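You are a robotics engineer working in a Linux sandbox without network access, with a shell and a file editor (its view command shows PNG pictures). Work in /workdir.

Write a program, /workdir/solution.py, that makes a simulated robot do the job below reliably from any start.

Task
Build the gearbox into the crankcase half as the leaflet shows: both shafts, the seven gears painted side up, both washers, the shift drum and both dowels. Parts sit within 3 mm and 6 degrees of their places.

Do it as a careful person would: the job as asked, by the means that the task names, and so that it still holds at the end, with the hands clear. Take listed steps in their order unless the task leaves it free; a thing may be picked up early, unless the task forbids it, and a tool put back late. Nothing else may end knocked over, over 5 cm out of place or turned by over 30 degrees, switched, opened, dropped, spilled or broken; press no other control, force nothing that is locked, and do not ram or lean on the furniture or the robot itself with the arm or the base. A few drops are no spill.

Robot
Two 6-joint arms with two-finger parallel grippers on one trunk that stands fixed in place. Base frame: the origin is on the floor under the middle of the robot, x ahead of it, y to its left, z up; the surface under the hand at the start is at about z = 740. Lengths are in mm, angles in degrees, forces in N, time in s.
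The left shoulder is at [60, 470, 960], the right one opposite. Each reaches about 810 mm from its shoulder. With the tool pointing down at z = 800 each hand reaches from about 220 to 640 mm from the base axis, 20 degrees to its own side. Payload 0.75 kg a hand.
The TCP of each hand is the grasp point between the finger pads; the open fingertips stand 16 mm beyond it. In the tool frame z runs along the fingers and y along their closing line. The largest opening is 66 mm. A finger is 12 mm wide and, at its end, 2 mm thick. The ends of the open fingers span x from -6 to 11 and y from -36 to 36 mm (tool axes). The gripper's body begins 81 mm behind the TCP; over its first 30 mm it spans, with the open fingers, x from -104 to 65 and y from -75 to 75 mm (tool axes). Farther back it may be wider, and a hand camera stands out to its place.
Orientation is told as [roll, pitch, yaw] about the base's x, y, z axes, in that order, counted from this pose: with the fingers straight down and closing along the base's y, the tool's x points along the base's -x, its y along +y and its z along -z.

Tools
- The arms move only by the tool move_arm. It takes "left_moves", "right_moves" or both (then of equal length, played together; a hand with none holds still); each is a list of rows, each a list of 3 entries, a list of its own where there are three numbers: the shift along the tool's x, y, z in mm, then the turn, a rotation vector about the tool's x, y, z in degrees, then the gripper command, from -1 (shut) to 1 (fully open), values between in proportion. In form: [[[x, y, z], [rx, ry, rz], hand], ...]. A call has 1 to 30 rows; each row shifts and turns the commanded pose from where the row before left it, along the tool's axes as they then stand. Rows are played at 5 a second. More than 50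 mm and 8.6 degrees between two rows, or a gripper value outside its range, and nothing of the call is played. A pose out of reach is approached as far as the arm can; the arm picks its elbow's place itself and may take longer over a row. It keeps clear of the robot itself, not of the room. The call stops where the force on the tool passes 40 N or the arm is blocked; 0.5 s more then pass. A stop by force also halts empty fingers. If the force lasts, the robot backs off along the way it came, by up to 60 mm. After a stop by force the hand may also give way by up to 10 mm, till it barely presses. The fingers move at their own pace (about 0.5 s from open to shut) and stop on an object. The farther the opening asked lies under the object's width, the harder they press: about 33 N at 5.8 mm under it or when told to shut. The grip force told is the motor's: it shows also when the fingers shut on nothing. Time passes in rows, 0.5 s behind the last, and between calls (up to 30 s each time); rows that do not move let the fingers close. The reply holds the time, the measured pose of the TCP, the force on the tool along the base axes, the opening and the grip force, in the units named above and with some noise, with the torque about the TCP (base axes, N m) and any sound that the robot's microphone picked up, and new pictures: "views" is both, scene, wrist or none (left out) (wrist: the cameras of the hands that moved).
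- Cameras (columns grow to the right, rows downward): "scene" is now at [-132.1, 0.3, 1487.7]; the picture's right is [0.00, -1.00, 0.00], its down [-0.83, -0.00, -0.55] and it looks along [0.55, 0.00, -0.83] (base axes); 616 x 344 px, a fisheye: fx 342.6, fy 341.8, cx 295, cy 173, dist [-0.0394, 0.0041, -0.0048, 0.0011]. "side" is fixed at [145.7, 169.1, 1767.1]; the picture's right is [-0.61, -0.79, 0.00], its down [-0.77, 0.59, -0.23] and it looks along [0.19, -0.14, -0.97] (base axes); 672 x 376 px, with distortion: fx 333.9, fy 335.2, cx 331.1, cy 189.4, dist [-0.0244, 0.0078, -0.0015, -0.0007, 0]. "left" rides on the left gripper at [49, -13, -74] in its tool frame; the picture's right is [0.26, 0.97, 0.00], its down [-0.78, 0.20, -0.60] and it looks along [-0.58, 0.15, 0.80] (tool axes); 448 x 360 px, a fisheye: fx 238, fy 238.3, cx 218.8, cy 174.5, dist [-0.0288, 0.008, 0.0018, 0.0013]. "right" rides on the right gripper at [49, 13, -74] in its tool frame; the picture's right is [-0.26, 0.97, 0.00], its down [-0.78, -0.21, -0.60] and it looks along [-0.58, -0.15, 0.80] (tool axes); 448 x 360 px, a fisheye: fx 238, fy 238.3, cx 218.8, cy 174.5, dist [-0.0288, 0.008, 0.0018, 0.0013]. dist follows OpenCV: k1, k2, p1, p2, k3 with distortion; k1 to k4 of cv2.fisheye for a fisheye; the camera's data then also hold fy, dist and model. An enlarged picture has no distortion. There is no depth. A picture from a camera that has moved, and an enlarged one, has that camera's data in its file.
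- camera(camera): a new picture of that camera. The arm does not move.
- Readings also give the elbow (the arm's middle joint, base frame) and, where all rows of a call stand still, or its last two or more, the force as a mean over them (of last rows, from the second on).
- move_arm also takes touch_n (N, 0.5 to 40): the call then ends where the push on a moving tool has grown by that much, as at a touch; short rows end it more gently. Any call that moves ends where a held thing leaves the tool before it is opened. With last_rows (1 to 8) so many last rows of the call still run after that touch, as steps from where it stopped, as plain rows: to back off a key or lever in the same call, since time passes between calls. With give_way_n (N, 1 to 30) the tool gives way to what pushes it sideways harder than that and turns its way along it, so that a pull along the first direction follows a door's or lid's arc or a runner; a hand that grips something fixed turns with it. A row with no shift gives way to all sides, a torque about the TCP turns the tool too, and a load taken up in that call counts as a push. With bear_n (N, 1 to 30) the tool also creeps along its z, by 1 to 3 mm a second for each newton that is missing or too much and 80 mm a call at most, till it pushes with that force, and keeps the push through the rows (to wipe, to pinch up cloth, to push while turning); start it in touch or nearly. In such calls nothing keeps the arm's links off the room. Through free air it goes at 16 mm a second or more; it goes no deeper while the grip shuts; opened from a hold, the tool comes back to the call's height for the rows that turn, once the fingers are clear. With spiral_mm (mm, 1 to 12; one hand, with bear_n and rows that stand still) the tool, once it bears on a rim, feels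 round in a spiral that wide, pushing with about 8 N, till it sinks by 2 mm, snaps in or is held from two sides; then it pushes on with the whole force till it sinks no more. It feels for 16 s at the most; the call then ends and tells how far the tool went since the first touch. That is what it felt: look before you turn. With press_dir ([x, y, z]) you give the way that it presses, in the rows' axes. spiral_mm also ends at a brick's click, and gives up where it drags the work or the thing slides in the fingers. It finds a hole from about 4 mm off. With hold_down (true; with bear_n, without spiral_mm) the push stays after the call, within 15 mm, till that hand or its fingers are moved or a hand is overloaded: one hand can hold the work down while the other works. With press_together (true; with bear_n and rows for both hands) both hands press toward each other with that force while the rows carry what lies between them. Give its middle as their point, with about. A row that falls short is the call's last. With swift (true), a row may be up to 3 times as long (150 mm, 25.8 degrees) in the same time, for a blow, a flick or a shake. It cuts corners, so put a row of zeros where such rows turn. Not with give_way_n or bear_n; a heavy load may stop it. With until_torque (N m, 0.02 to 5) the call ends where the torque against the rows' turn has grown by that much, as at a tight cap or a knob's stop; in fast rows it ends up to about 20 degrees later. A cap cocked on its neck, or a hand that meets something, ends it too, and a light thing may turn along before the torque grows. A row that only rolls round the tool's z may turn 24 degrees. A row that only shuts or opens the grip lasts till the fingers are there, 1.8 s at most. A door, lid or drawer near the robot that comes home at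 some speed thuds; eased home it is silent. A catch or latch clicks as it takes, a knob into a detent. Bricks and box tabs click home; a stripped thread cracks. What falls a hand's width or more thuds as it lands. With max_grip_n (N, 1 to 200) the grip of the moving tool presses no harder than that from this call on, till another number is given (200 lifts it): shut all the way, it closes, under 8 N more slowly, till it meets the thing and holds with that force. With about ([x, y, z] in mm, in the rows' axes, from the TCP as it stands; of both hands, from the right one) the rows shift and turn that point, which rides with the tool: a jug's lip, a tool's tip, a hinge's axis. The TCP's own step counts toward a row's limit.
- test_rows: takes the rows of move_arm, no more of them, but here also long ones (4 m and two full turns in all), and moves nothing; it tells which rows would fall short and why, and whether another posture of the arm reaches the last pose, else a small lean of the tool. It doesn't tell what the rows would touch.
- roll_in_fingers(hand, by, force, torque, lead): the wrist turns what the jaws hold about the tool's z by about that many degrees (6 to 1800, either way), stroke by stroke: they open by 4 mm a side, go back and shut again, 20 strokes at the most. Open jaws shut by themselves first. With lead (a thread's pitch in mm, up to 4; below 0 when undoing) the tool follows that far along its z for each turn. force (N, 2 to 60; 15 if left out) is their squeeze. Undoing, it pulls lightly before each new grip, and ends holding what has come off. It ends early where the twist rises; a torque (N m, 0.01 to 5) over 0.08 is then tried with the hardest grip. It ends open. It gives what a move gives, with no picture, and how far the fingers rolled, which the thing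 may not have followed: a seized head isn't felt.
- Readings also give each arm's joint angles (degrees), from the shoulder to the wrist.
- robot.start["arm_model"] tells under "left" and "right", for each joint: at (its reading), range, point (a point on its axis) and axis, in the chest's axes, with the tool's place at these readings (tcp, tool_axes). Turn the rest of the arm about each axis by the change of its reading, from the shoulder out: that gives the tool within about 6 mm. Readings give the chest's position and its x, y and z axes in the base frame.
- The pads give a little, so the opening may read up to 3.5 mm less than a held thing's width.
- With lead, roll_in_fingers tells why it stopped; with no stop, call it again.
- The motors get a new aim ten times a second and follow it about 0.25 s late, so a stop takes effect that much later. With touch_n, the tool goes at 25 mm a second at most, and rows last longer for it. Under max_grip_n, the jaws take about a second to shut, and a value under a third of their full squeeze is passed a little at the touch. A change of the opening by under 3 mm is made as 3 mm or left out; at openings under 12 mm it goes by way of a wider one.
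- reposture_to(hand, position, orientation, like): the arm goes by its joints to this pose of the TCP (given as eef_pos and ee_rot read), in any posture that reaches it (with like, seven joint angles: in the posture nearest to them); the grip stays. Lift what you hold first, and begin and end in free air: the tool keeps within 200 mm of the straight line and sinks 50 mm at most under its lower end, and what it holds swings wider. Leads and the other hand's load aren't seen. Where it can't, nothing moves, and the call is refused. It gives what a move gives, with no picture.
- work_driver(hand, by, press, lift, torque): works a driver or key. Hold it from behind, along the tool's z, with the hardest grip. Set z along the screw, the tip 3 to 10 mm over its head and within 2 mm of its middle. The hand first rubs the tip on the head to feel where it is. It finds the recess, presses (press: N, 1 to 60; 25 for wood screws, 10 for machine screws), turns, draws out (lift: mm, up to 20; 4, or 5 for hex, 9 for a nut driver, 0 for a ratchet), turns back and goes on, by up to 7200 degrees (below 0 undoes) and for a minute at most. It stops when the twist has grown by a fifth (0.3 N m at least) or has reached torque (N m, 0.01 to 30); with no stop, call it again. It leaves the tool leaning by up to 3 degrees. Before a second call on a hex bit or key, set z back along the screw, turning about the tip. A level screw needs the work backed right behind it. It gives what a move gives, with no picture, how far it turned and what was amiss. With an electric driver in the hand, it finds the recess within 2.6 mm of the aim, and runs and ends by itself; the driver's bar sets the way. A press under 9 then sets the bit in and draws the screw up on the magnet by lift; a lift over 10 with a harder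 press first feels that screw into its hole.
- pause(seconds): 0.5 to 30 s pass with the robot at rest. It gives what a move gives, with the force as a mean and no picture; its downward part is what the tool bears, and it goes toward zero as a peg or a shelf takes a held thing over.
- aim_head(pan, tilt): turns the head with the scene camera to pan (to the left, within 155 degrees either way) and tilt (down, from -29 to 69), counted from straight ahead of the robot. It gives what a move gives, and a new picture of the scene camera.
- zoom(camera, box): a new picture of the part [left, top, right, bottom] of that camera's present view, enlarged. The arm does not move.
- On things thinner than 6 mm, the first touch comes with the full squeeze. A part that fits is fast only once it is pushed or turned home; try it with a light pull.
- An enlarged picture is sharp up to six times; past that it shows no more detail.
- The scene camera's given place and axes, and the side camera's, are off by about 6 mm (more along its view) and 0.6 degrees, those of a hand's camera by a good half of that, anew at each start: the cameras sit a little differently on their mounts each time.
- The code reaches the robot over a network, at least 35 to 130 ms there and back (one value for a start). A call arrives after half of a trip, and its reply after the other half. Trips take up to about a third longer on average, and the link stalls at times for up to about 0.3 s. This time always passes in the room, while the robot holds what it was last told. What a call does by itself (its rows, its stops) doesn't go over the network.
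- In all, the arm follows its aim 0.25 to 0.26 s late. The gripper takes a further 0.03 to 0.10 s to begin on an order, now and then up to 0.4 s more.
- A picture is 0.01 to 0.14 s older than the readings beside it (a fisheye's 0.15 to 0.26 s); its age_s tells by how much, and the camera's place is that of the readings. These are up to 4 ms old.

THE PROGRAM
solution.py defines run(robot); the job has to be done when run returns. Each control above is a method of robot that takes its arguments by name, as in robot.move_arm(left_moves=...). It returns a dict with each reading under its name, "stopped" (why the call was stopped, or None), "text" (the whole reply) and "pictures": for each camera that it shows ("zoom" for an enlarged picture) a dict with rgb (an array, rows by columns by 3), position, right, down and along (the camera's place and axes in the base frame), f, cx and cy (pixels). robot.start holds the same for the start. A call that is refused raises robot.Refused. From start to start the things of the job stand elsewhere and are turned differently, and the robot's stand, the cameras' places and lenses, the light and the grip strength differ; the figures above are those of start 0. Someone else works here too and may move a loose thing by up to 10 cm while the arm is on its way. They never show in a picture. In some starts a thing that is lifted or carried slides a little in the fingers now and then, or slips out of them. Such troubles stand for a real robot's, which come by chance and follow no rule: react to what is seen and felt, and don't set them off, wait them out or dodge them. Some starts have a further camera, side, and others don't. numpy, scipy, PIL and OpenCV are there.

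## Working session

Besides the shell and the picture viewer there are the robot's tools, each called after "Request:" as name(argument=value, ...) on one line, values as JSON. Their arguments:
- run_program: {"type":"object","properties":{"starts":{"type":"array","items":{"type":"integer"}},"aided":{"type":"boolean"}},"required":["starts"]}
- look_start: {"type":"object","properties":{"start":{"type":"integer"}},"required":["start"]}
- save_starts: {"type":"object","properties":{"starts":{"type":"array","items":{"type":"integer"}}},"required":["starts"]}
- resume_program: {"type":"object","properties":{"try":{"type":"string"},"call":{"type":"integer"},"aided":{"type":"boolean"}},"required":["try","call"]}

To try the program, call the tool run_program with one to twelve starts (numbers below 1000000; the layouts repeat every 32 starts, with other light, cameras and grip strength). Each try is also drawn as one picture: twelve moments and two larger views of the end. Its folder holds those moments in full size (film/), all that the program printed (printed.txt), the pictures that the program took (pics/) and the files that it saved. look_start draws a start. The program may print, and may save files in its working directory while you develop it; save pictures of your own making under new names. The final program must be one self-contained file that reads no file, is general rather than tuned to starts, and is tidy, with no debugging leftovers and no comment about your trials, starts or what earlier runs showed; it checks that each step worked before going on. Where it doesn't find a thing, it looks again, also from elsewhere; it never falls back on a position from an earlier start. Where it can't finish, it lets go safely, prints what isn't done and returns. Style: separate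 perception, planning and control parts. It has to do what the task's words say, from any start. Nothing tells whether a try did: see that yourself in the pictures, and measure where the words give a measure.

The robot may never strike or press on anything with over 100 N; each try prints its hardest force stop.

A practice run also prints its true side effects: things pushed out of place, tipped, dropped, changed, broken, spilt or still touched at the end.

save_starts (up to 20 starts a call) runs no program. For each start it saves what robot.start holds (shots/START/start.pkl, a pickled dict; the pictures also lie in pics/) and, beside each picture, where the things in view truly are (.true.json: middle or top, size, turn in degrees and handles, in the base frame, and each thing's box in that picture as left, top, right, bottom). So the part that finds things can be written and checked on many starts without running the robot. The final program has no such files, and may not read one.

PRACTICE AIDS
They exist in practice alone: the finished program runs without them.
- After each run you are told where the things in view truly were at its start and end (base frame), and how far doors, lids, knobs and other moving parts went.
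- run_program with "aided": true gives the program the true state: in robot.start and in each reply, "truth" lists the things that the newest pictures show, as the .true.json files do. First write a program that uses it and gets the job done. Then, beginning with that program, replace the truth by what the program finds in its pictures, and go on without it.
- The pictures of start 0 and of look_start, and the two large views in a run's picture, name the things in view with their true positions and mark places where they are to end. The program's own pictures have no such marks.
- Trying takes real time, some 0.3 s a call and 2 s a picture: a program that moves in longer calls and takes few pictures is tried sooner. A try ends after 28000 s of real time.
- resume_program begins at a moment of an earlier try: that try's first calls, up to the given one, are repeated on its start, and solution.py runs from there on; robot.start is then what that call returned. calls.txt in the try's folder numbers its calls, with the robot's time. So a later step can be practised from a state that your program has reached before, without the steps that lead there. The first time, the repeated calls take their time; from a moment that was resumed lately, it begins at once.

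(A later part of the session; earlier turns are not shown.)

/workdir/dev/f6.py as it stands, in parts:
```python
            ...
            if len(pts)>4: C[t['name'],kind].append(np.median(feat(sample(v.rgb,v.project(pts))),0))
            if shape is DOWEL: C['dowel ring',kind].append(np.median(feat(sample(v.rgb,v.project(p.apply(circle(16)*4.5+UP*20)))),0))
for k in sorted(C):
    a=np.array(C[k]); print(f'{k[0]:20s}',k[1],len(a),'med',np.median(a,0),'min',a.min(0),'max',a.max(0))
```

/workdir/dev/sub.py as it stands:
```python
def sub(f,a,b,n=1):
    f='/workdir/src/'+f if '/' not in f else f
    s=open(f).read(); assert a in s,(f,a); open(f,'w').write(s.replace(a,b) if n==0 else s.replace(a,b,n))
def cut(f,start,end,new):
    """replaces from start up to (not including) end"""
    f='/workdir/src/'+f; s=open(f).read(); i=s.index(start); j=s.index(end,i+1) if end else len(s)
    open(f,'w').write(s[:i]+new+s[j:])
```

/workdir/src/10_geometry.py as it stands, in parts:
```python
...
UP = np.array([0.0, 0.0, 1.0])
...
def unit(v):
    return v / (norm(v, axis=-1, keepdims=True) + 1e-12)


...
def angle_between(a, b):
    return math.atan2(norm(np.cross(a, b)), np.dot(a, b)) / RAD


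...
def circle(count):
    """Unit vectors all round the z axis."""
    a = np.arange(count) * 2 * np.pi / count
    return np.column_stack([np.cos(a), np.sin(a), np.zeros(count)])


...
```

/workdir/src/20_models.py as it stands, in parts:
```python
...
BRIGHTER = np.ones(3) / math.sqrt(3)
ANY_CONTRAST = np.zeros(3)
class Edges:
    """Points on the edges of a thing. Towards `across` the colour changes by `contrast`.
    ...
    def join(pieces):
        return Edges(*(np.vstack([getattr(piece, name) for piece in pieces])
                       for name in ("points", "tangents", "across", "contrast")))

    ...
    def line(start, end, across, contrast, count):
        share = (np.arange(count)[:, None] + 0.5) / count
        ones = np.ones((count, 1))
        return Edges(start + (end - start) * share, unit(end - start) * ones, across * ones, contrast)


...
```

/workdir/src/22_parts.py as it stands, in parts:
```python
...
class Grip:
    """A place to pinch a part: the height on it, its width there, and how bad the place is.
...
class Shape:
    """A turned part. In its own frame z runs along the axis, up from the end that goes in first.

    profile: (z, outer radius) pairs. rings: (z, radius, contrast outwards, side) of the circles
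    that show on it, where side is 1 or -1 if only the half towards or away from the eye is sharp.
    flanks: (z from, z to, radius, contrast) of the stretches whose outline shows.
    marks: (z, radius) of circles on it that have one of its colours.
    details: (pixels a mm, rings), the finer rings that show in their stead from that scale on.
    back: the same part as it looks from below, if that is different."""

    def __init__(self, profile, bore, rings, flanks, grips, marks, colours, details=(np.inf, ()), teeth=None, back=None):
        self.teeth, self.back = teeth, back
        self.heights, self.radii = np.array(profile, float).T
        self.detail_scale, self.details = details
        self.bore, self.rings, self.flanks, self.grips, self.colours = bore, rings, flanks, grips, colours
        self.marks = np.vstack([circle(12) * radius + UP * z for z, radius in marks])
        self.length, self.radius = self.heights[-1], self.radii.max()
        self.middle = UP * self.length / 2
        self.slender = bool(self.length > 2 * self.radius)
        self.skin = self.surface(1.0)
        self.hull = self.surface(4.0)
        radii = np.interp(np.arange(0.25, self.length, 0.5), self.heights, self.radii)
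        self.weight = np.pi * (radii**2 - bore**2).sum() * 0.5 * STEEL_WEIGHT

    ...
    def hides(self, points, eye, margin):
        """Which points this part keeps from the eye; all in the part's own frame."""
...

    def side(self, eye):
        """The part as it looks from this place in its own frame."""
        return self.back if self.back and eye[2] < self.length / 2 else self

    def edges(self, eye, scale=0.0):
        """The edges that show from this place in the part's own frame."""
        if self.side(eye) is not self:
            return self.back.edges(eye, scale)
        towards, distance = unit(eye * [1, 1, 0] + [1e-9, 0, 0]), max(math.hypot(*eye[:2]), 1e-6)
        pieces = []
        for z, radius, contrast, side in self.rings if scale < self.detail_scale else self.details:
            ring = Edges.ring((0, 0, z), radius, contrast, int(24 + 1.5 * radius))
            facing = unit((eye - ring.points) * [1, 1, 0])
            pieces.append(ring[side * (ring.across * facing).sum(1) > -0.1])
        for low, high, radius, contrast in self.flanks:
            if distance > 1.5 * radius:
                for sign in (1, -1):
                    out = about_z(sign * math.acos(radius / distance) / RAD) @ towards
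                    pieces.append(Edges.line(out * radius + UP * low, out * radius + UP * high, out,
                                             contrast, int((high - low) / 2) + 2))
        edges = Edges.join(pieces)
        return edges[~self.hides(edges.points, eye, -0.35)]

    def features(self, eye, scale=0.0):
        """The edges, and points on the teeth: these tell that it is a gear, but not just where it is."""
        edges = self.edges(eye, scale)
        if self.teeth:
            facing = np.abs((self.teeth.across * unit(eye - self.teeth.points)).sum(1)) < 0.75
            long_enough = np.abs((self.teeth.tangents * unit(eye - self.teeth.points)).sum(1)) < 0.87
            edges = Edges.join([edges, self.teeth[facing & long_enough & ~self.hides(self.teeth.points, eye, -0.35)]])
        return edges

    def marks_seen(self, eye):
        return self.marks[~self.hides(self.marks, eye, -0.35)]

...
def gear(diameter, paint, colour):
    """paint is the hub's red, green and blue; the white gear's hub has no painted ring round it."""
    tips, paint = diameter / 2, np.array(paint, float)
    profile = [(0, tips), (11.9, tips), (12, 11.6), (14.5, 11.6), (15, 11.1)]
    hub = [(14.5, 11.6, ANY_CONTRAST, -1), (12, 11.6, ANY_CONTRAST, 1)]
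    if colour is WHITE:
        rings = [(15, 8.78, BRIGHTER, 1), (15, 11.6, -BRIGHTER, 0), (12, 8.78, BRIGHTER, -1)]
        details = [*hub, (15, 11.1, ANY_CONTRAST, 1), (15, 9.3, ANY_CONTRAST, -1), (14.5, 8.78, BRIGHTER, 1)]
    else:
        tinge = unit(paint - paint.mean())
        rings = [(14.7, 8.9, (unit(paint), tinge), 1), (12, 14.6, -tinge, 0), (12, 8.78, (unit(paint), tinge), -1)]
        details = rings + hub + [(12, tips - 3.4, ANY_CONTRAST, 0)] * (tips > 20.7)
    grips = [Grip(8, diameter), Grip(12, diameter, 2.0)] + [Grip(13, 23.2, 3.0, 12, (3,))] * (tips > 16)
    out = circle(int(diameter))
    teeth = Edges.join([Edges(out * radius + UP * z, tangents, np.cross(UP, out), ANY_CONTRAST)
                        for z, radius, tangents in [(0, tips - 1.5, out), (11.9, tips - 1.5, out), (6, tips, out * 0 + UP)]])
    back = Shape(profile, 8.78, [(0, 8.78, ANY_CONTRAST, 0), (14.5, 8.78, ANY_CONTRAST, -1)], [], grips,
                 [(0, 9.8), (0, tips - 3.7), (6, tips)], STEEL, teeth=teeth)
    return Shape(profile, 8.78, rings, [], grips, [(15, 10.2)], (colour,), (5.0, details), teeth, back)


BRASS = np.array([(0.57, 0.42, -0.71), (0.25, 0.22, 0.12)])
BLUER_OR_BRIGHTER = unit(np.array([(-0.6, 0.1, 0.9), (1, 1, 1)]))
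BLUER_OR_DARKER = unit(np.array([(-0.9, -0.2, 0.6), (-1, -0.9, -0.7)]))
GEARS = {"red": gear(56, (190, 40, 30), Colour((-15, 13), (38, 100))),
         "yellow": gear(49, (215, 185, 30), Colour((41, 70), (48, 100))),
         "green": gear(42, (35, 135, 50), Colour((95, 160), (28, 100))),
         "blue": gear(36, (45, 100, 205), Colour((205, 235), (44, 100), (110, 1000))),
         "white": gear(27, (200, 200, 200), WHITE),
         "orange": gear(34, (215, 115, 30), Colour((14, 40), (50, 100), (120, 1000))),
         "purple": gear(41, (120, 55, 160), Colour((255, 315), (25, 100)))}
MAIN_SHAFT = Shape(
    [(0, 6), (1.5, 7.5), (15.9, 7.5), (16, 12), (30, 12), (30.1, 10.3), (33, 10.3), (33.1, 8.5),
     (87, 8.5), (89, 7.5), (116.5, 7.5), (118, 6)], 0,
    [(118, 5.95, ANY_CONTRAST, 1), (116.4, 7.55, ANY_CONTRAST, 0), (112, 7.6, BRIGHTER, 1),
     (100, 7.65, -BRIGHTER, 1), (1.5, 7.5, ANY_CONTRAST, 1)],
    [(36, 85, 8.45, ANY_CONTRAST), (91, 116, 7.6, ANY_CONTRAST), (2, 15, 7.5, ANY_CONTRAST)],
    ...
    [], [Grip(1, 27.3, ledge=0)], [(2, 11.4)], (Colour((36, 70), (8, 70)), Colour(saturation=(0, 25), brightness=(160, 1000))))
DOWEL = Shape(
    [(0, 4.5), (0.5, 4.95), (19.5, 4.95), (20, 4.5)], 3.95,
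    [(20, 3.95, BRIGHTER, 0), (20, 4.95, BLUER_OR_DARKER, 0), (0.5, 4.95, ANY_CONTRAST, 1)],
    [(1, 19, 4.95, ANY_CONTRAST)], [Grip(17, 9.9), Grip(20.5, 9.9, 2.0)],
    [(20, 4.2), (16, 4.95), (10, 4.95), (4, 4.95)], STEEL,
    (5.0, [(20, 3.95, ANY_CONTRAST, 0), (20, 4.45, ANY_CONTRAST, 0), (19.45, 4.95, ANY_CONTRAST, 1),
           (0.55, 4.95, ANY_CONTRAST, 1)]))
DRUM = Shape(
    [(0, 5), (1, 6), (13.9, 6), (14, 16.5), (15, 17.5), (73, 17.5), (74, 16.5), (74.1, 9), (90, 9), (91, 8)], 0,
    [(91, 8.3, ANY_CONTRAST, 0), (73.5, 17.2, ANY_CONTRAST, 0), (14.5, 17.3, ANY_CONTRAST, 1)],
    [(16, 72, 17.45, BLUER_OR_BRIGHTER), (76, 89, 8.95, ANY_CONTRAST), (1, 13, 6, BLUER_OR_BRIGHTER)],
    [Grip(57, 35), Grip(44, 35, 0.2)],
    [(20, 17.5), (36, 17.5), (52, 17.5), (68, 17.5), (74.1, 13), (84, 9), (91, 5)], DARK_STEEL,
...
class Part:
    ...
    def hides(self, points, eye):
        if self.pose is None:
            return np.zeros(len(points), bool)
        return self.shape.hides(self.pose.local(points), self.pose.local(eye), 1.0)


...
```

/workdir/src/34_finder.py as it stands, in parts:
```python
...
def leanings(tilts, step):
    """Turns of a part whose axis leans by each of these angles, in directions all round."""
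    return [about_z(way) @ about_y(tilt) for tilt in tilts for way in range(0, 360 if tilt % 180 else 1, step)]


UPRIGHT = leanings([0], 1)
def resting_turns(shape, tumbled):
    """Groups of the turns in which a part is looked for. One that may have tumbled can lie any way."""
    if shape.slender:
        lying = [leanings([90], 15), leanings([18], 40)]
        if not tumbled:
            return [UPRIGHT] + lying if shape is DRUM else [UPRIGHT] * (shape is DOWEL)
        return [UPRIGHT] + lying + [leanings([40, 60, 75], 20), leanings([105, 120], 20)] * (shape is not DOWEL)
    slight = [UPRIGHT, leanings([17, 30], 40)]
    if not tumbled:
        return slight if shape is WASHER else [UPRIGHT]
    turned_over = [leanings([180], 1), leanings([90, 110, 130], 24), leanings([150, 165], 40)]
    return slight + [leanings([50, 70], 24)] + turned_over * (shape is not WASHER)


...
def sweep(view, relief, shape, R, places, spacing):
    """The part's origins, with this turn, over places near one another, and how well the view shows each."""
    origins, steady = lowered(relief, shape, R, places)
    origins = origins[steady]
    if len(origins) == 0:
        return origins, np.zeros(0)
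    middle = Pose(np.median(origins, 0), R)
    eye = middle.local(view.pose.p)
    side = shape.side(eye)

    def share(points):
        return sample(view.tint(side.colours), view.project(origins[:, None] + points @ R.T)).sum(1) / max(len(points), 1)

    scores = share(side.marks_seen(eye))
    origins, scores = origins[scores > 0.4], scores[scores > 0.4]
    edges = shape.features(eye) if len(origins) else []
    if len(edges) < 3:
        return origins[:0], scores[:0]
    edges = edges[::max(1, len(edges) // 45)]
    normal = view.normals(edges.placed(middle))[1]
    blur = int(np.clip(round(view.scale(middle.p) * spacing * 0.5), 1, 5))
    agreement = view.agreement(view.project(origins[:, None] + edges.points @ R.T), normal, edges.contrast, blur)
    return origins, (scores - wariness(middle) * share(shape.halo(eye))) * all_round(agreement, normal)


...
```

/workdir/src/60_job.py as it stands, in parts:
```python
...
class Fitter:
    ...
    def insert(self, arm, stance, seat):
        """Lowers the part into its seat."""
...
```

```bash
cd /workdir; cat dev/fd.py dev/fits.py; cat dev/f8.py; cat dev/h13.py
```

```text
"""finder data"""
import sys; sys.path.insert(0,'/workdir/dev')
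from off import *
import time
exec(source())
def trace(*a): pass
def data(d):
    log,notes=load(d)
    sc=[n for n in notes if n[1]=='scene'][0]
    cam=Pose(sc[2],sc[3]); base=Pose(sc[4],sc[5])@Pose(-shoulder('left'))
    bench=Relief.of_bench(base)
    truth=[n for n in notes if n[1]=='truth'][0][2]
    T={t['name']:np.array(t['centre']) for t in truth}; O=T['main shaft']*[1,1,0]+[-85,188.8,0]
    for t in truth: t['b']=np.array(t['centre'])-O
    i=[k for k,l in enumerate(log) if l[0]=='aim_head'][0]
    B=white_balance(View(picture(log,i),cam)); scene=View(picture(log,i),cam,B,[bench])
    HB={}
    for n in notes:
        if n[1]=='view' and log[n[0]][1]['camera'] not in HB:
            b=white_balance(View(picture(log,n[0]),Pose(n[3],n[4]),1,[Fingers(Pose(n[5],n[6]),n[7])]))
            if (b!=1).any(): HB[log[n[0]][1]['camera']]=b
    tiles=[View(picture(log,n[0]),cam,B,[bench]) for n in notes if n[1]=='tile']
    hands=[View(picture(log,n[0]),Pose(n[3],n[4]),HB.get(log[n[0]][1]['camera'],1),[Fingers(Pose(n[5],n[6]),n[7]),bench]) for n in notes if n[1]=='view']
    drums=[View(picture(log,n[0]),Pose(n[3],n[4]),HB.get(log[n[0]][1]['camera'],1),[Fingers(Pose(n[5],n[6]),n[7]),bench]) for n in notes if n[1]=='drum']
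    return dict(bench=bench,truth=truth,scene=scene,tiles=tiles,hands=hands,drums=drums,base=base)
RUNS=sorted(glob.glob('/workdir/runs/015_*'),key=lambda d:int(d.split('start')[1]))
NAMES={**{c+' marked gear':GEARS[c] for c in GEARS},'thrust washer':WASHER,'case dowel':DOWEL,'shift drum':DRUM}

def draw(v,shape,pose,label,S=220):
    m=pose.apply(shape.middle); c=v.project(m); r=(max(shape.length/2,shape.radius)+10)*v.scale(m)*1.1
    M=np.array([[S/2/r,0,S/2-c[0]*S/2/r],[0,S/2/r,S/2-c[1]*S/2/r]])
    im=np.clip(cv2.warpAffine(v.rgb,M,(S,S),flags=cv2.INTER_CUBIC),0,255).astype(np.uint8)
    for x,y in v.project(visible_edges(shape,v,pose).points)@M[:,:2].T+M[:,2]: im[int(np.clip(round(y),0,S-1)),int(np.clip(round(x),0,S-1))]=(255,0,255)
    cv2.putText(im,label,(3,14),0,0.5,(255,255,0),1); return im
import sys; sys.path.insert(0,'/workdir/dev')
from off import *
# usage: fits.py pattern run[:lo:hi] ...
pat=sys.argv[1]; ims=[];labs=[]
for spec in sys.argv[2:]:
    run,*rg=spec.split(':'); lo,hi=(int(rg[0]),int(rg[1])) if rg else (0,10**9)
    log,notes=load('/workdir/runs/'+run)
    for n in notes:
        if n[1]=='fit' and lo<=n[0]<=hi and re.search(pat,n[2]):
            p=picture(log,n[0]); im=p['rgb'].copy()
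            s=320/max(im.shape[:2]); im=cv2.resize(im,None,fx=s,fy=s,interpolation=cv2.INTER_AREA)
            im=np.clip(im*(170/max(np.percentile(im.mean(2),97),90)),0,255).astype(np.uint8)
            for x,y in n[-1]: cv2.circle(im,(int(round((x+.5)*s-.5)),int(round((y+.5)*s-.5))),1,(255,0,255),-1)
            ims.append(im); labs.append(f'{run[9:]}:{n[0]} {n[2]}')
montage(ims[:24],6 if len(ims)>12 else 4,'fits.png',labs[:24]); print(len(ims))
exec(open('/workdir/dev/fd.py').read())
from multiprocessing import Pool
def one(d):
    D=data(d); parts=gearbox(); bench=D['bench']; t0=time.time(); out=[]
    low=lambda places: bench.height(places,-2)<RACK_Z+2
    def ident(views,tag):
        for v in views: v.blockers=v.blockers+parts
        for shape in (MAIN_SHAFT, COUNTERSHAFT, *GEARS.values(), DRUM, WASHER, DOWEL):
            ps=[p for p in parts if p.pose is None and p.shape is shape]
            if ps:
                for p,pose in zip(ps,identify(views,bench,parts,shape,low,False)): p.pose=pose; p.tag=tag
    ident(D['tiles'],'t')
    for k,v in enumerate(D['hands'][1::2]): ident([v],f'h{k}')
    for p in parts:
        key={'gear':p.name.replace(' gear',' marked gear'),'washer':'thrust washer','dowel':'case dowel'}.get(p.name.split()[-1],p.name)
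        if p.pose is None: out.append(f'{p.name} MISSING'); continue
        e=min([norm(t['b']-p.middle) for t in D['truth'] if t['name']==key],default=-1)
        if e>3 or e<0 or p.tag!='t': out.append(f'{p.name} {p.tag} {e:.1f}')
    return f"{d[-7:]} {time.time()-t0:.0f}s "+' | '.join(out)
with Pool(2) as P:
    for l in P.imap(one,RUNS): print(l,flush=True)
exec(open('/workdir/dev/fd.py').read())
def redo(run,i,slide=0):
    log,notes=load(run); n=[n for n in notes if n[0]==i and n[1]=='fit'][0]; k=n[7]; cam=Pose(n[3],n[4]); tool=Pose(*k['tool']); guess=Pose(*k['guess']).raised(slide)
    shape=[p for p in gearbox() if p.name==n[2]][0].shape; bl=[Fingers(tool,k['width'])]
    view=View(picture(log,i-1),cam,k['balance'],bl); close=View(picture(log,i),cam,k['balance'],bl); t0=time.time()
    sunk = [guess.raised(-depth) for depth in ((0, 16, 32) if shape.length > 50 else (0,))]
    starts = [start for pose in sunk for start in slid_poses(view, shape, tool, pose, 9, range(-36, 37, 12))]
    r = measure_held(view, shape, tool, guess, starts); rough=r.pose
    starts = [start for pose in (guess, rough) for start in slid_poses(close, shape, tool, pose, 2.5)]
    fit = f1 = measure_held(close, shape, tool, guess, starts)
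    if fit.share < 0.7:
        slid = [guess.shifted(tool.R @ shift) for shift in grid([-5, 0, 5], [0], [-5, 0, 5])]
        slid += [guess.raised(-depth) for depth in range(10, 41, 5) if shape.length > 50]
        starts = [start for pose in slid for start in slid_poses(close, shape, tool, pose, 2.5, range(-24, 25, 12))]
        fit = measure_held(close, shape, tool, guess, [fit.pose, *starts])
    print(run,i,n[2],'rough',r.matched,r.expected,rough.p-guess.p,'first',f1.matched,f1.expected,f1.pose.p-guess.p,'final',fit.matched,fit.expected,fit.pose.p-guess.p,'old',n[5]-guess.p,round(time.time()-t0))
    return [draw(close,shape,fit.pose,str(i),450),draw(view,shape,rough,'plain',450)]
if __name__=='__main__':
    ims=sum((redo(*[a.split(':')[0]]+[int(x) for x in a.split(':')[1:]]) for a in sys.argv[1:]),[]); montage(ims,4,'h13.png')
```

```bash
cd /workdir; for s in "020_start42 289" "017_start33 492" "017_start38 284" "017_start38 399" "016_start0 158" "016_start0 175" "016_start0 220" "016_start18 437" "016_start24 248"; do set -- $s; echo "== $s"; awk -v hi=$2 '$1+0>=hi-32 && $1+0<=hi+3' runs/$1/trace.txt | grep -E "plan|at part|gripped|held|STOP" | cut -c1-170; done; grep -h " held " runs/020_*/trace.txt runs/017_*/trace.txt | awk '{print}' | python3 -c "
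import sys,re
for l in sys.stdin:
    m=re.search(r'shift \[(.*?)\] turn \[(.*?)\]',l); s=[float(x) for x in m[1].split()]; t=[float(x) for x in m[2].split()]
    if max(map(abs,s))>2.5: print(l.strip()[:150])
"
```

```text
== 020_start42 289
 261 at part -0.3 [-1.38  1.03  0.29] [ 9.7 -7.5 -1.6]
 262 gripped 34.6 [-0.76  0.71  1.09] [12.1 -8.9 -0.2]
 266 held blue gear 85 127 shift [ 1.57 -0.14  0.01] turn [ 0.01  0.25 -0.  ] w 34.6
 266 replanned 0.0 [ 1.03 -1.89 -1.02 -0.78 -0.37 -0.  ]
 277 plan blue gear right 0.0 0.3 lean 0 0 8 0.0 
 287 at part -0.5 [0.01 0.18 0.46] [-4.3 -5.4  2.5]
 288 gripped 34.6 [-0.36  0.61  1.09] [-3.3 -7.   2.3]
 289 STOPPED stopped in row 24 (right hand): the held thing left the tool; the commanded pose is now the measured one
== 017_start33 492
 472 plan main shaft's washer right 0.0 0.6 lean 0 7 
 486 at part 0.2 [-0.31 -0.64 -0.17] [4.2 0.8 7.7]
 487 gripped 26.1 [-0.24 -1.06 -0.28] [4.8 2.5 7. ]
 491 held main shaft's washer 35 84 shift [-0.13  0.1   0.02] turn [-0.02 -1.86  0.  ] w 26.1
 491 replanned 0.7 [ 0.79  1.28  0.35 -0.86  0.7  -0.  ]
 493 STOPPED stopped in row 1 (right hand): the held thing left the tool; the commanded pose is now the measured one
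== 017_start38 284
 269 plan blue gear left 0.6 0.6 lean 20 20 
 281 at part 0.5 [ 0.68 -0.68 -0.49] [-2.7  3.6  5. ]
 282 gripped 34.3 [-0.09  0.92 -0.49] [-0.6  0.2  2.5]
 284 STOPPED stopped in row 8 (left hand): the held thing left the tool; the commanded pose is now the measured one
== 017_start38 399
 369 held orange gear 74 127 shift [-0.79 -0.15 -0.49] turn [ 0.34 -2.05 -0.08] w 33.0
 369 replanned 0.5 [-0.23  0.26 -0.83  2.76  0.13  0.01]
 387 plan purple gear left 0.5 0.3 lean 14 14 
 397 at part 0.1 [-0.3   0.92 -0.07] [  4.2 -10.   -3.9]
 398 gripped 39.5 [-0.42  0.83 -0.37] [ 1.3 -4.3  0.7]
 399 STOPPED stopped in row 7 (left hand): the held thing left the tool; the commanded pose is now the measured one
== 016_start0 158
 128 at part 0.1 [-0.07  0.29 -0.1 ] [ 1.4 -1.7  4.2]
 129 gripped 54.5 [-0.24  0.33  0.29] [-2.1  1.7  5.7]
 132 held red gear 62 79 shift [2.01 0.48 6.12] turn [-0.16 -1.1   0.06] w 54.5
 132 replanned 1.8 [-0.67 -0.17  6.17  0.98  0.53 -0.  ]
 149 plan yellow gear left 0.5 1.0 lean 20 20 
 156 at part -1.4 [ 1.14 -0.37  1.35] [-14.7   5.7   4. ]
 157 gripped 48.2 [ 0.07 -0.21  1.16] [-11.4   4.6   2.3]
 158 STOPPED stopped in row 7 (left hand): the held thing left the tool; the commanded pose is now the measured one
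== 016_start0 175
 149 plan yellow gear left 0.5 1.0 lean 20 20 
 156 at part -1.4 [ 1.14 -0.37  1.35] [-14.7   5.7   4. ]
 157 gripped 48.2 [ 0.07 -0.21  1.16] [-11.4   4.6   2.3]
 158 STOPPED stopped in row 7 (left hand): the held thing left the tool; the commanded pose is now the measured one
 166 plan yellow gear left 0.4 1.0 lean 20 20 
 173 at part -0.2 [ 0.3  -0.42  0.19] [-14.7   6.8   3.3]
 174 gripped 48.2 [ 0.37 -0.02  0.29] [-6.8  3.3  4.3]
 175 STOPPED stopped in row 6 (left hand): the held thing left the tool; the commanded pose is now the measured one
== 016_start0 220
 191 at part 0.7 [-0.44  0.29 -0.67] [12.8 -6.1 -4. ]
 192 gripped 48.1 [-0.51  0.29  0.12] [14.3 -8.   0.2]
 195 held yellow gear 58 77 shift [-0.33  0.28 -0.13] turn [-0.15 -0.3   0.06] w 48.1
 195 replanned 1.0 [-0.62  0.02 -0.35  0.26  0.21 -0.  ]
 211 plan green gear left 0.6 0.8 lean 20 20 
 218 at part -0.7 [ 0.79 -0.47  0.68] [-6.4  6.   4.3]
 219 gripped 41.5 [-0.83  0.29  0.79] [-5.9  4.3  2.7]
 220 STOPPED stopped in row 6 (left hand): the held thing left the tool; the commanded pose is now the measured one
== 016_start18 437
 405 gripped 33.0 [-0.2  -0.41 -0.16] [-3.6 -6.7  3.1]
 408 held orange gear 52 75 shift [-1.24  0.02 -0.76] turn [ 0.32 -1.89 -0.12] w 33.0
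 408 replanned 0.9 [ 0.01  0.31 -0.93 -1.89  0.34  0.01]
 426 plan purple gear right 0.7 0.7 lean 20 20 
 435 at part 0.5 [-0.17  0.99 -0.52] [-3.7 -7.   3.1]
 436 gripped 40.0 [-0.47  0.69 -0.02] [-1.5 -0.8  6.6]
 437 STOPPED stopped in row 6 (right hand): the held thing left the tool; the commanded pose is now the measured one
== 016_start24 248
 218 at part -0.3 [-0.14  0.82  0.33] [-8.5  4.5  4. ]
 219 gripped 41.4 [-0.64  0.92  0.32] [-2.1  2.9  4.7]
 222 held green gear 54 82 shift [ 0.59  0.   -0.99] turn [-0.36 -1.48  0.13] w 41.4
 222 replanned 1.4 [ 0.91 -2.91 -1.06  1.39  0.63 -0.  ]
 237 plan blue gear left 0.4 1.0 lean 20 20 
 246 at part -0.1 [-0.25 -0.11  0.15] [-0.2  0.1  4. ]
 247 gripped 34.5 [-0.63 -0.62  0.34] [-0.6 -0.2  6.2]
 248 STOPPED stopped in row 10 (left hand): the held thing left the tool; the commanded pose is now the measured one
67 held main shaft 123 155 shift [ 2.77  0.45 -2.23] turn [ 0.01  5.06 -0.  ] w 16.3
256 held blue gear 35 128 shift [-2.85  0.78  2.27] turn [-0.76 -3.3   0.28] w 35.5
359 held purple gear 69 127 shift [-2.72 -0.13 -0.66] turn [ 0.14 -2.   -0.03] w 39.6
505 held shift drum 153 257 shift [ 3.75  2.56 -0.06] turn [-2.18  3.11 -0.55] w 34.6Traceback (most recent call last):
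  File "<string>", line 4, in <module>
    m=re.search(r'shift \[(.*?)\] turn \[(.*?)\]',l); s=[float(x) for x in m[1].split()]; t=[float(x) for x in m[2].split()]
                                                                           ~^^^
TypeError: 'NoneType' object is not subscriptable
```

```bash
cd /workdir; cat dev/d4.py; export OMP_NUM_THREADS=1; time python3 dev/d2.py dowel
```

```text
exec(open('/workdir/dev/dd.py').read())
ims=[]
for D in drops():
    if D['t'] is None or 'dowel' not in D['name'] or D['t']['tilt']<80 or (D['run'],D['call']) in [('3',1203),('13',1618)]: continue
    bench,parts,part,views=scene_of(D); sh=part.shape
    for v in views:
        if not v.framed(D['mid']): continue
        fits=[fit_part([v],sh,p,part_prior(p,D['mid'],np.eye(3),(1,1,1),(1,1,6))) for p in [Pose(D['mid']-R@sh.middle,R) for R in leanings([90],10)]]
        f=max(fits,key=lambda f:merit(v,sh,f)); eye=f.pose.local(v.pose.p); hsv=sample(v.hsv,v.project(f.pose.apply(sh.marks_seen(eye))))
        print(D['run'],D['call'],'m',f.matched,f.expected,'like %.2f'%likeness(v,sh,f.pose),'col %.2f'%sample(v.tint(sh.colours),v.project(f.pose.apply(sh.marks_seen(eye)))).mean(),'hsv',np.median(hsv,0),'scale %.1f'%v.scale(f.pose.p))
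        ims.append(draw(v,sh,f.pose,f"{D['run']}:{D['call']}",280))
montage(ims,6,'d3.png')
1:738 left dowel t90 [-166 82 745.] | 0.42 e2.0 t82 (F0.30 [-77 45 811.] t30) 7s | MISS (F0.38 [-80 43 811.] t34) 7s
1:767 right dowel t90 [-61 -195 755.] | MISS (F0.36 [11 -121 802.] t34) 13s | 0.40 e2.6 t86 (F0.41 [54 -88 787.] t101) 6s
13:1590 left dowel t90 [-133 20 745.] | MISS (F0.37 [-77 -36 812.] t13) 13s | MISS (F0.37 [-82 39 803.] t29) 14s
3:1153 left dowel t0 [-71 37 812.] | 0.60 e1.9 t7 (F0.41 [-62 100 813.] t21) 18s | 0.34 e5.7 t21 (F0.40 [-78 -35 812.] t19) 17s
3:1180 left dowel t90 [-24 111 785.] | 0.39 e0.9 t95 (F0.41 [-77 129 769.] t0) 15s | 0.44 e1.7 t79 (F0.40 [-19 66 796.] t20) 13s
8:684 left dowel t90 [-50 -201 745.] | MISS (F0.64 [-63 100 813.] t24) 15s | MISS 0s
real	1m13.254s
user	2m16.872s
sys	0m1.330s
```

```bash
cd /workdir; export OMP_NUM_THREADS=1; python3 dev/d4.py
```

```text
1 738 m 36 98 like 0.42 col 0.74 hsv [187.66   0.07 103.16] scale 1.3
1 738 m 58 98 like 0.47 col 0.70 hsv [210.55   0.08 129.14] scale 1.5
1 738 m 64 98 like 0.33 col 0.51 hsv [210.65   0.15  88.77] scale 3.3
1 767 m 50 98 like 0.41 col 0.67 hsv [28.72  0.25 94.59] scale 1.3
1 767 m 43 87 like 0.41 col 0.69 hsv [ 30.15   0.22 105.52] scale 1.5
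1 767 m 57 93 like 0.55 col 0.74 hsv [ 29.65   0.19 116.95] scale 3.5
13 1590 m 51 98 like 0.37 col 0.69 hsv [179.53   0.11  84.47] scale 1.3
13 1590 m 46 98 like 0.36 col 0.60 hsv [211.83   0.1  106.94] scale 1.5
13 1590 m 46 98 like 0.34 col 0.68 hsv [38.06  0.13 78.93] scale 3.3
3 1180 m 45 99 like 0.52 col 1.00 hsv [ 27.75   0.12 136.69] scale 1.5
3 1180 m 47 98 like 0.52 col 1.00 hsv [ 25.94   0.1  153.19] scale 1.5
3 1180 m 39 98 like 0.47 col 1.00 hsv [ 28.16   0.12 113.39] scale 3.3
8 684 m 47 98 like 0.33 col 0.98 hsv [28.18  0.14 66.87] scale 1.5
8 684 m 52 88 like 0.40 col 0.77 hsv [25.19  0.2  63.5 ] scale 3.3
```

View /workdir/view/d3.png

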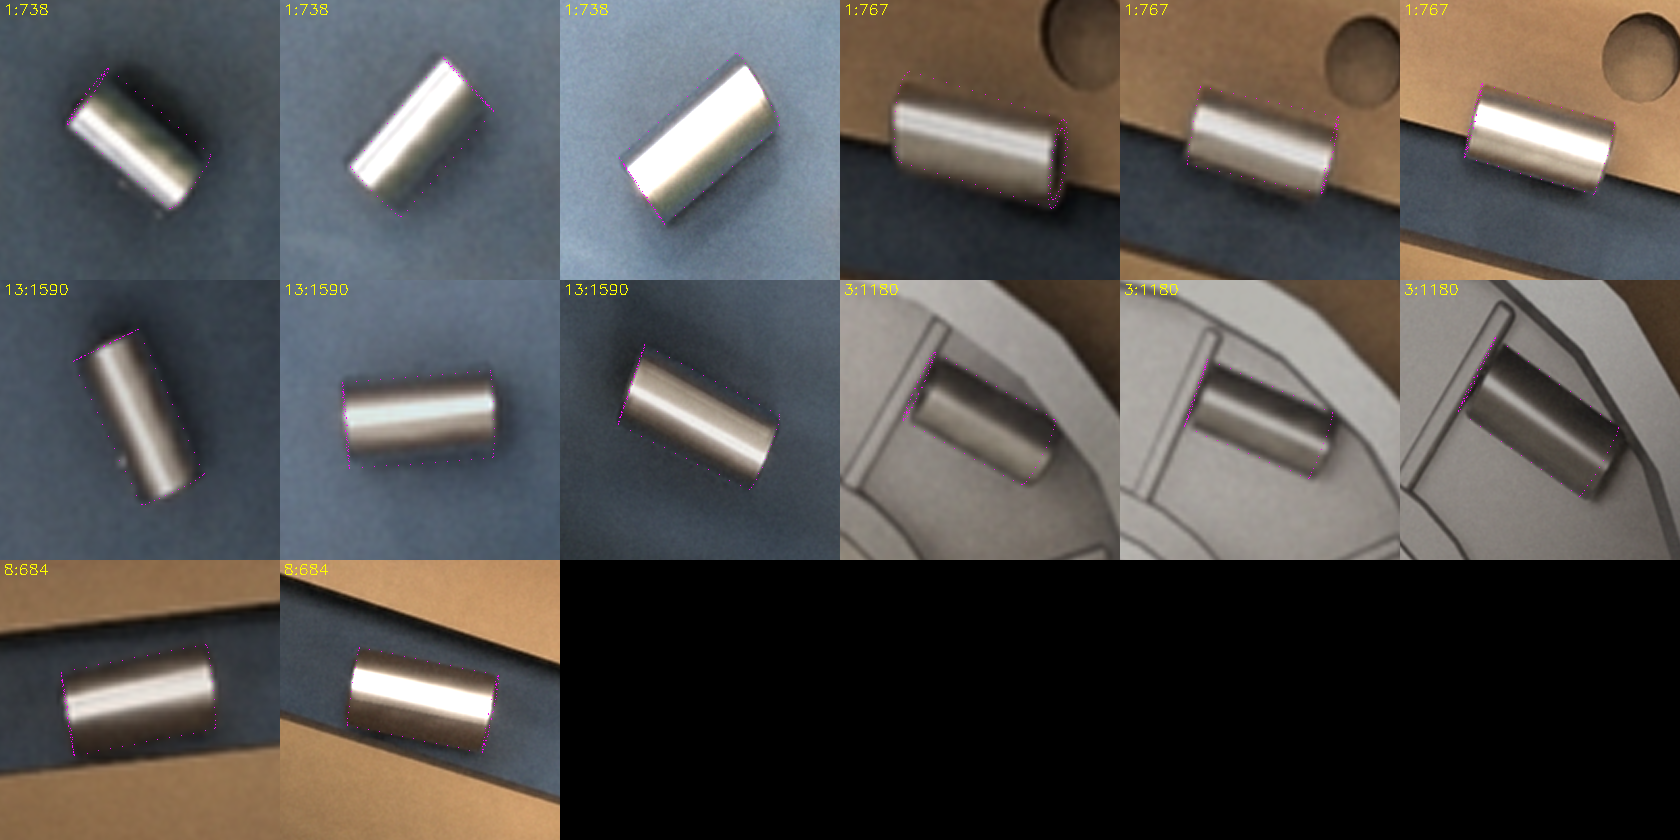

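```bash
cd /workdir; cp -r src src_old5; cat > /tmp/e1.py <<'EOF'
import sys; sys.path.insert(0,'/workdir/dev')
from sub import *
f='/workdir/src/22_parts.py'
cut(f,'''    details: (pixels a mm, rings)''','''        self.heights, self.radii =''','''    details: (pixels a mm, rings), the finer rings that show in their stead from that scale on.
    texture: edges, such as those of teeth, that tell what it is but not just where it is.
    aspects: (elevation, shape) pairs; the part looks like that shape to an eye under that elevation."""

    def __init__(self, profile, bore, rings, flanks, grips, marks, colours, details=(np.inf, ()), texture=None,
                 aspects=()):
        self.texture, self.aspects = texture, aspects
''')
cut(f,'''    def side(self, eye):''','''        towards, distance =''','''    def aspect(self, eye):
        """The part as it looks from this place in its own frame."""
        elevation = 90 - angle_between(eye - self.middle, UP)
        return next((shape for limit, shape in self.aspects if elevation < limit), self)

    def edges(self, eye, scale=0.0):
        """The edges that show from this place in the part's own frame."""
        if self.aspect(eye) is not self:
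            return self.aspect(eye).edges(eye, scale)
''')
cut(f,'''        edges = Edges.join(pieces)
        return edges[~self.hides''','''    def marks_seen''','''        return self.showing(Edges.join(pieces), eye)

    def showing(self, edges, eye):
        end_on = np.abs((edges.tangents * unit(eye - edges.points)).sum(1)) > 0.93
        return edges[~end_on & ~self.hides(edges.points, eye, -0.35)]

    def features(self, eye, scale=0.0):
        """The edges and the texture that show from this place."""
        edges, texture = self.edges(eye, scale), self.aspect(eye).texture
        if texture:
            facing = np.abs((texture.across * unit(eye - texture.points)).sum(1)) < 0.75
            edges = Edges.join([edges, self.showing(texture[facing], eye)])
        return edges

''')
sub(f,'''        if self.teeth:
            points = circle(24)''','''        if self.texture and not self.slender:
            points = circle(24)''')
cut(f,'''    back = Shape(profile, 8.78''','''BRASS = ''','''    back = Shape(profile, 8.78, [(0, 8.78, ANY_CONTRAST, 0), (14.5, 8.78, ANY_CONTRAST, -1)], [], grips,
                 [(0, 9.8), (0, tips - 3.7), (6, tips)], STEEL, texture=teeth)
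    return Shape(profile, 8.78, rings, [], grips, [(15, 10.2)], (colour,), (5.0, details), teeth, [(0, back)])


def dowel():
    """From the side it shows as a bar with lengthwise shading."""
    profile, flanks = [(0, 4.5), (0.5, 4.95), (19.5, 4.95), (20, 4.5)], [(1, 19, 4.95, ANY_CONTRAST)]
    grips, marks = [Grip(17, 9.9), Grip(20.5, 9.9, 2.0)], [(16, 4.95), (10, 4.95), (4, 4.95)]
    shading = Edges.join([Edges.line(out * 4.95, out * 4.95 + UP * 20, np.cross(UP, out), ANY_CONTRAST, 5)
                          for out in circle(16)])
    side = Shape(profile, 3.95, [(0.2, 4.8, ANY_CONTRAST, 0), (19.8, 4.8, ANY_CONTRAST, 0)], flanks, grips,
                 marks, STEEL, texture=shading)
    rings = [(20, 3.95, BRIGHTER, 0), (20, 4.95, BLUER_OR_DARKER, 0), (0.5, 4.95, ANY_CONTRAST, 1)]
    details = [(20, 3.95, ANY_CONTRAST, 0), (20, 4.45, ANY_CONTRAST, 0), (19.45, 4.95, ANY_CONTRAST, 1),
               (0.55, 4.95, ANY_CONTRAST, 1)]
    return Shape(profile, 3.95, rings, flanks, grips, marks + [(20, 4.2)], STEEL, (5.0, details), aspects=[(27, side)])


''')
cut(f,'''DOWEL = Shape(''','''DRUM = Shape(''','''DOWEL = dowel()
''')
f='/workdir/src/34_finder.py'
s=open(f).read().replace('shape.side(','shape.aspect('); open(f,'w').write(s)
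cut(f,'''    if shape.slender:
        lying''','''    slight =''','''    if shape is DOWEL:
        return [UPRIGHT] + [leanings([90], 15)[:12]] * tumbled
    if shape.slender:
        usual = [UPRIGHT, leanings([90], 15), leanings([18], 40)]
        if not tumbled:
            return usual if shape is DRUM else []
        return usual + [leanings([40, 60, 75], 20), leanings([105, 120], 20)]
''')
EOF
python3 /tmp/e1.py; cat dev/sub.py; sed -i 's/(\x27t\x27)//' dev/d4.py; export OMP_NUM_THREADS=1; python3 dev/d4.py; python3 dev/d2.py dowel
```

```text
def sub(f,a,b,n=1):
    f='/workdir/src/'+f if '/' not in f else f
    s=open(f).read(); assert a in s,(f,a); open(f,'w').write(s.replace(a,b) if n==0 else s.replace(a,b,n))
def cut(f,start,end,new):
    """replaces from start up to (not including) end"""
    f='/workdir/src/'+f; s=open(f).read(); i=s.index(start); j=s.index(end,i+1) if end else len(s)
    open(f,'w').write(s[:i]+new+s[j:])
1 738 m 36 98 like 0.42 col 0.74 hsv [187.66   0.07 103.16] scale 1.3
1 738 m 58 98 like 0.47 col 0.70 hsv [210.55   0.08 129.14] scale 1.5
1 738 m 64 98 like 0.33 col 0.51 hsv [210.65   0.15  88.77] scale 3.3
1 767 m 50 98 like 0.41 col 0.67 hsv [28.72  0.25 94.59] scale 1.3
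1 767 m 43 87 like 0.41 col 0.69 hsv [ 30.15   0.22 105.52] scale 1.5
1 767 m 57 93 like 0.55 col 0.74 hsv [ 29.65   0.19 116.95] scale 3.5
13 1590 m 51 98 like 0.37 col 0.69 hsv [179.53   0.11  84.47] scale 1.3
13 1590 m 46 98 like 0.36 col 0.60 hsv [211.83   0.1  106.94] scale 1.5
13 1590 m 46 98 like 0.34 col 0.68 hsv [38.06  0.13 78.93] scale 3.3
3 1180 m 45 99 like 0.52 col 1.00 hsv [ 27.75   0.12 136.69] scale 1.5
3 1180 m 47 98 like 0.52 col 1.00 hsv [ 25.94   0.1  153.19] scale 1.5
3 1180 m 39 98 like 0.47 col 1.00 hsv [ 28.16   0.12 113.39] scale 3.3
8 684 m 47 98 like 0.33 col 0.98 hsv [28.18  0.14 66.87] scale 1.5
8 684 m 52 88 like 0.40 col 0.77 hsv [25.19  0.2  63.5 ] scale 3.3
1:738 left dowel t90 [-166 82 745.] | 0.42 e2.0 t82 (F0.30 [-77 45 811.] t30) 8s | MISS (F0.38 [-80 43 811.] t34) 7s
1:767 right dowel t90 [-61 -195 755.] | MISS (F0.36 [11 -121 802.] t34) 13s | 0.40 e2.6 t86 (F0.41 [54 -88 787.] t101) 6s
13:1590 left dowel t90 [-133 20 745.] | MISS (F0.37 [-77 -36 812.] t13) 14s | MISS (F0.37 [-82 39 803.] t29) 15s
3:1153 left dowel t0 [-71 37 812.] | 0.60 e1.9 t7 (F0.41 [-62 100 813.] t21) 18s | 0.34 e5.7 t21 (F0.40 [-78 -35 812.] t19) 17s
3:1180 left dowel t90 [-24 111 785.] | 0.39 e0.9 t95 (F0.41 [-77 129 769.] t0) 15s | 0.44 e1.7 t79 (F0.40 [-19 66 796.] t20) 14s
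8:684 left dowel t90 [-50 -201 745.] | MISS (F0.64 [-63 100 813.] t24) 15s | MISS 0sTraceback (most recent call last):
  File "/tmp/e1.py", line 4, in <module>
    cut(f,'''    details: (pixels a mm, rings)''','''        self.heights, self.radii =''','''    details: (pixels a mm, rings), the finer rings that show in their stead from that scale on.
    ~~~^^^^^^^^^^^^^^^^^^^^^^^^^^^^^^^^^^^^^^^^^^^^^^^^^^^^^^^^^^^^^^^^^^^^^^^^^^^^^^^^^^^^^^^^^^^^^^^^^^^^^^^^^^^^^^^^^^^^^^^^^^^^^^^^^^^^^^^^^^^^^^^^^^^^^^^^^^^^^^^^^^^^^^^^^^^^^^^^^^^^^^
        texture: edges, such as those of teeth, that tell what it is but not just where it is.
        ^^^^^^^^^^^^^^^^^^^^^^^^^^^^^^^^^^^^^^^^^^^^^^^^^^^^^^^^^^^^^^^^^^^^^^^^^^^^^^^^^^^^^^
    ...<4 lines>...
            self.texture, self.aspects = texture, aspects
            ^^^^^^^^^^^^^^^^^^^^^^^^^^^^^^^^^^^^^^^^^^^^^
    ''')
    ^^^^
  File "/workdir/dev/sub.py", line 6, in cut
    f='/workdir/src/'+f; s=open(f).read(); i=s.index(start); j=s.index(end,i+1) if end else len(s)
                           ~~~~^^^
FileNotFoundError: [Errno 2] No such file or directory: '/workdir/src//workdir/src/22_parts.py'
```

```bash
cd /workdir; sed -i "s|f='/workdir/src/'+f; s=open(f).read(); i=|f='/workdir/src/'+f if '/' not in f else f; s=open(f).read(); i=|" dev/sub.py; python3 /tmp/e1.py;  export OMP_NUM_THREADS=1; python3 dev/d4.py; python3 dev/d2.py dowel
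```

```text
1 738 m 29 63 like 0.74 col 0.71 hsv [187.49   0.09  84.16] scale 1.3
1 738 m 52 61 like 0.77 col 0.68 hsv [210.45   0.07 136.83] scale 1.5
1 738 m 52 67 like 0.56 col 0.47 hsv [211.05   0.15  88.31] scale 3.3
1 767 m 46 63 like 0.72 col 0.80 hsv [ 29.03   0.19 113.55] scale 1.4
1 767 m 44 59 like 0.69 col 0.70 hsv [ 29.65   0.25 108.05] scale 1.5
1 767 m 49 60 like 0.84 col 0.75 hsv [ 29.11   0.18 113.06] scale 3.5
13 1590 m 50 62 like 0.69 col 0.64 hsv [212.83   0.12  90.25] scale 1.3
13 1590 m 37 60 like 0.71 col 0.62 hsv [212.69   0.1  113.88] scale 1.5
13 1590 m 42 61 like 0.64 col 0.64 hsv [109.15   0.14  67.59] scale 3.3
3 1180 m 39 62 like 0.74 col 1.00 hsv [ 27.74   0.13 122.02] scale 1.5
3 1180 m 48 63 like 0.78 col 1.00 hsv [ 29.     0.11 145.  ] scale 1.5
3 1180 m 38 58 like 0.64 col 1.00 hsv [ 27.72   0.13 100.88] scale 3.3
8 684 m 42 60 like 0.67 col 0.97 hsv [28.16  0.15 65.86] scale 1.5
8 684 m 44 60 like 0.62 col 0.76 hsv [24.66  0.2  63.51] scale 3.3
1:738 left dowel t90 [-166 82 745.] | 0.66 e2.0 t97 3s | 0.73 e1.7 t92 (F0.44 [-67 103 807.] t85) 3s
1:767 right dowel t90 [-61 -195 755.] | 0.54 e2.8 t105 (F0.41 [-55 -30 785.] t90) 5s | 0.63 e2.7 t91 2s
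13:1590 left dowel t90 [-133 20 745.] | 0.44 e3.0 t92 (F0.32 [-73 -36 807.] t93) 5s | 0.47 e2.4 t90 (F0.33 [-97 -13 745.] t91) 5s
3:1153 left dowel t0 [-71 37 812.] | 0.57 e0.9 t0 (F0.50 [-3 47 791.] t94) 6s | MISS (F0.47 [-17 56 790.] t93) 6s
3:1180 left dowel t90 [-24 111 785.] | 0.52 e1.1 t85 (F0.53 [-17 61 790.] t91) 5s | 0.67 e0.8 t92 (F0.53 [-9 51 791.] t99) 5s
8:684 left dowel t90 [-50 -201 745.] | MISS (F0.46 [-3 47 790.] t92) 5s | MISS 0s
```

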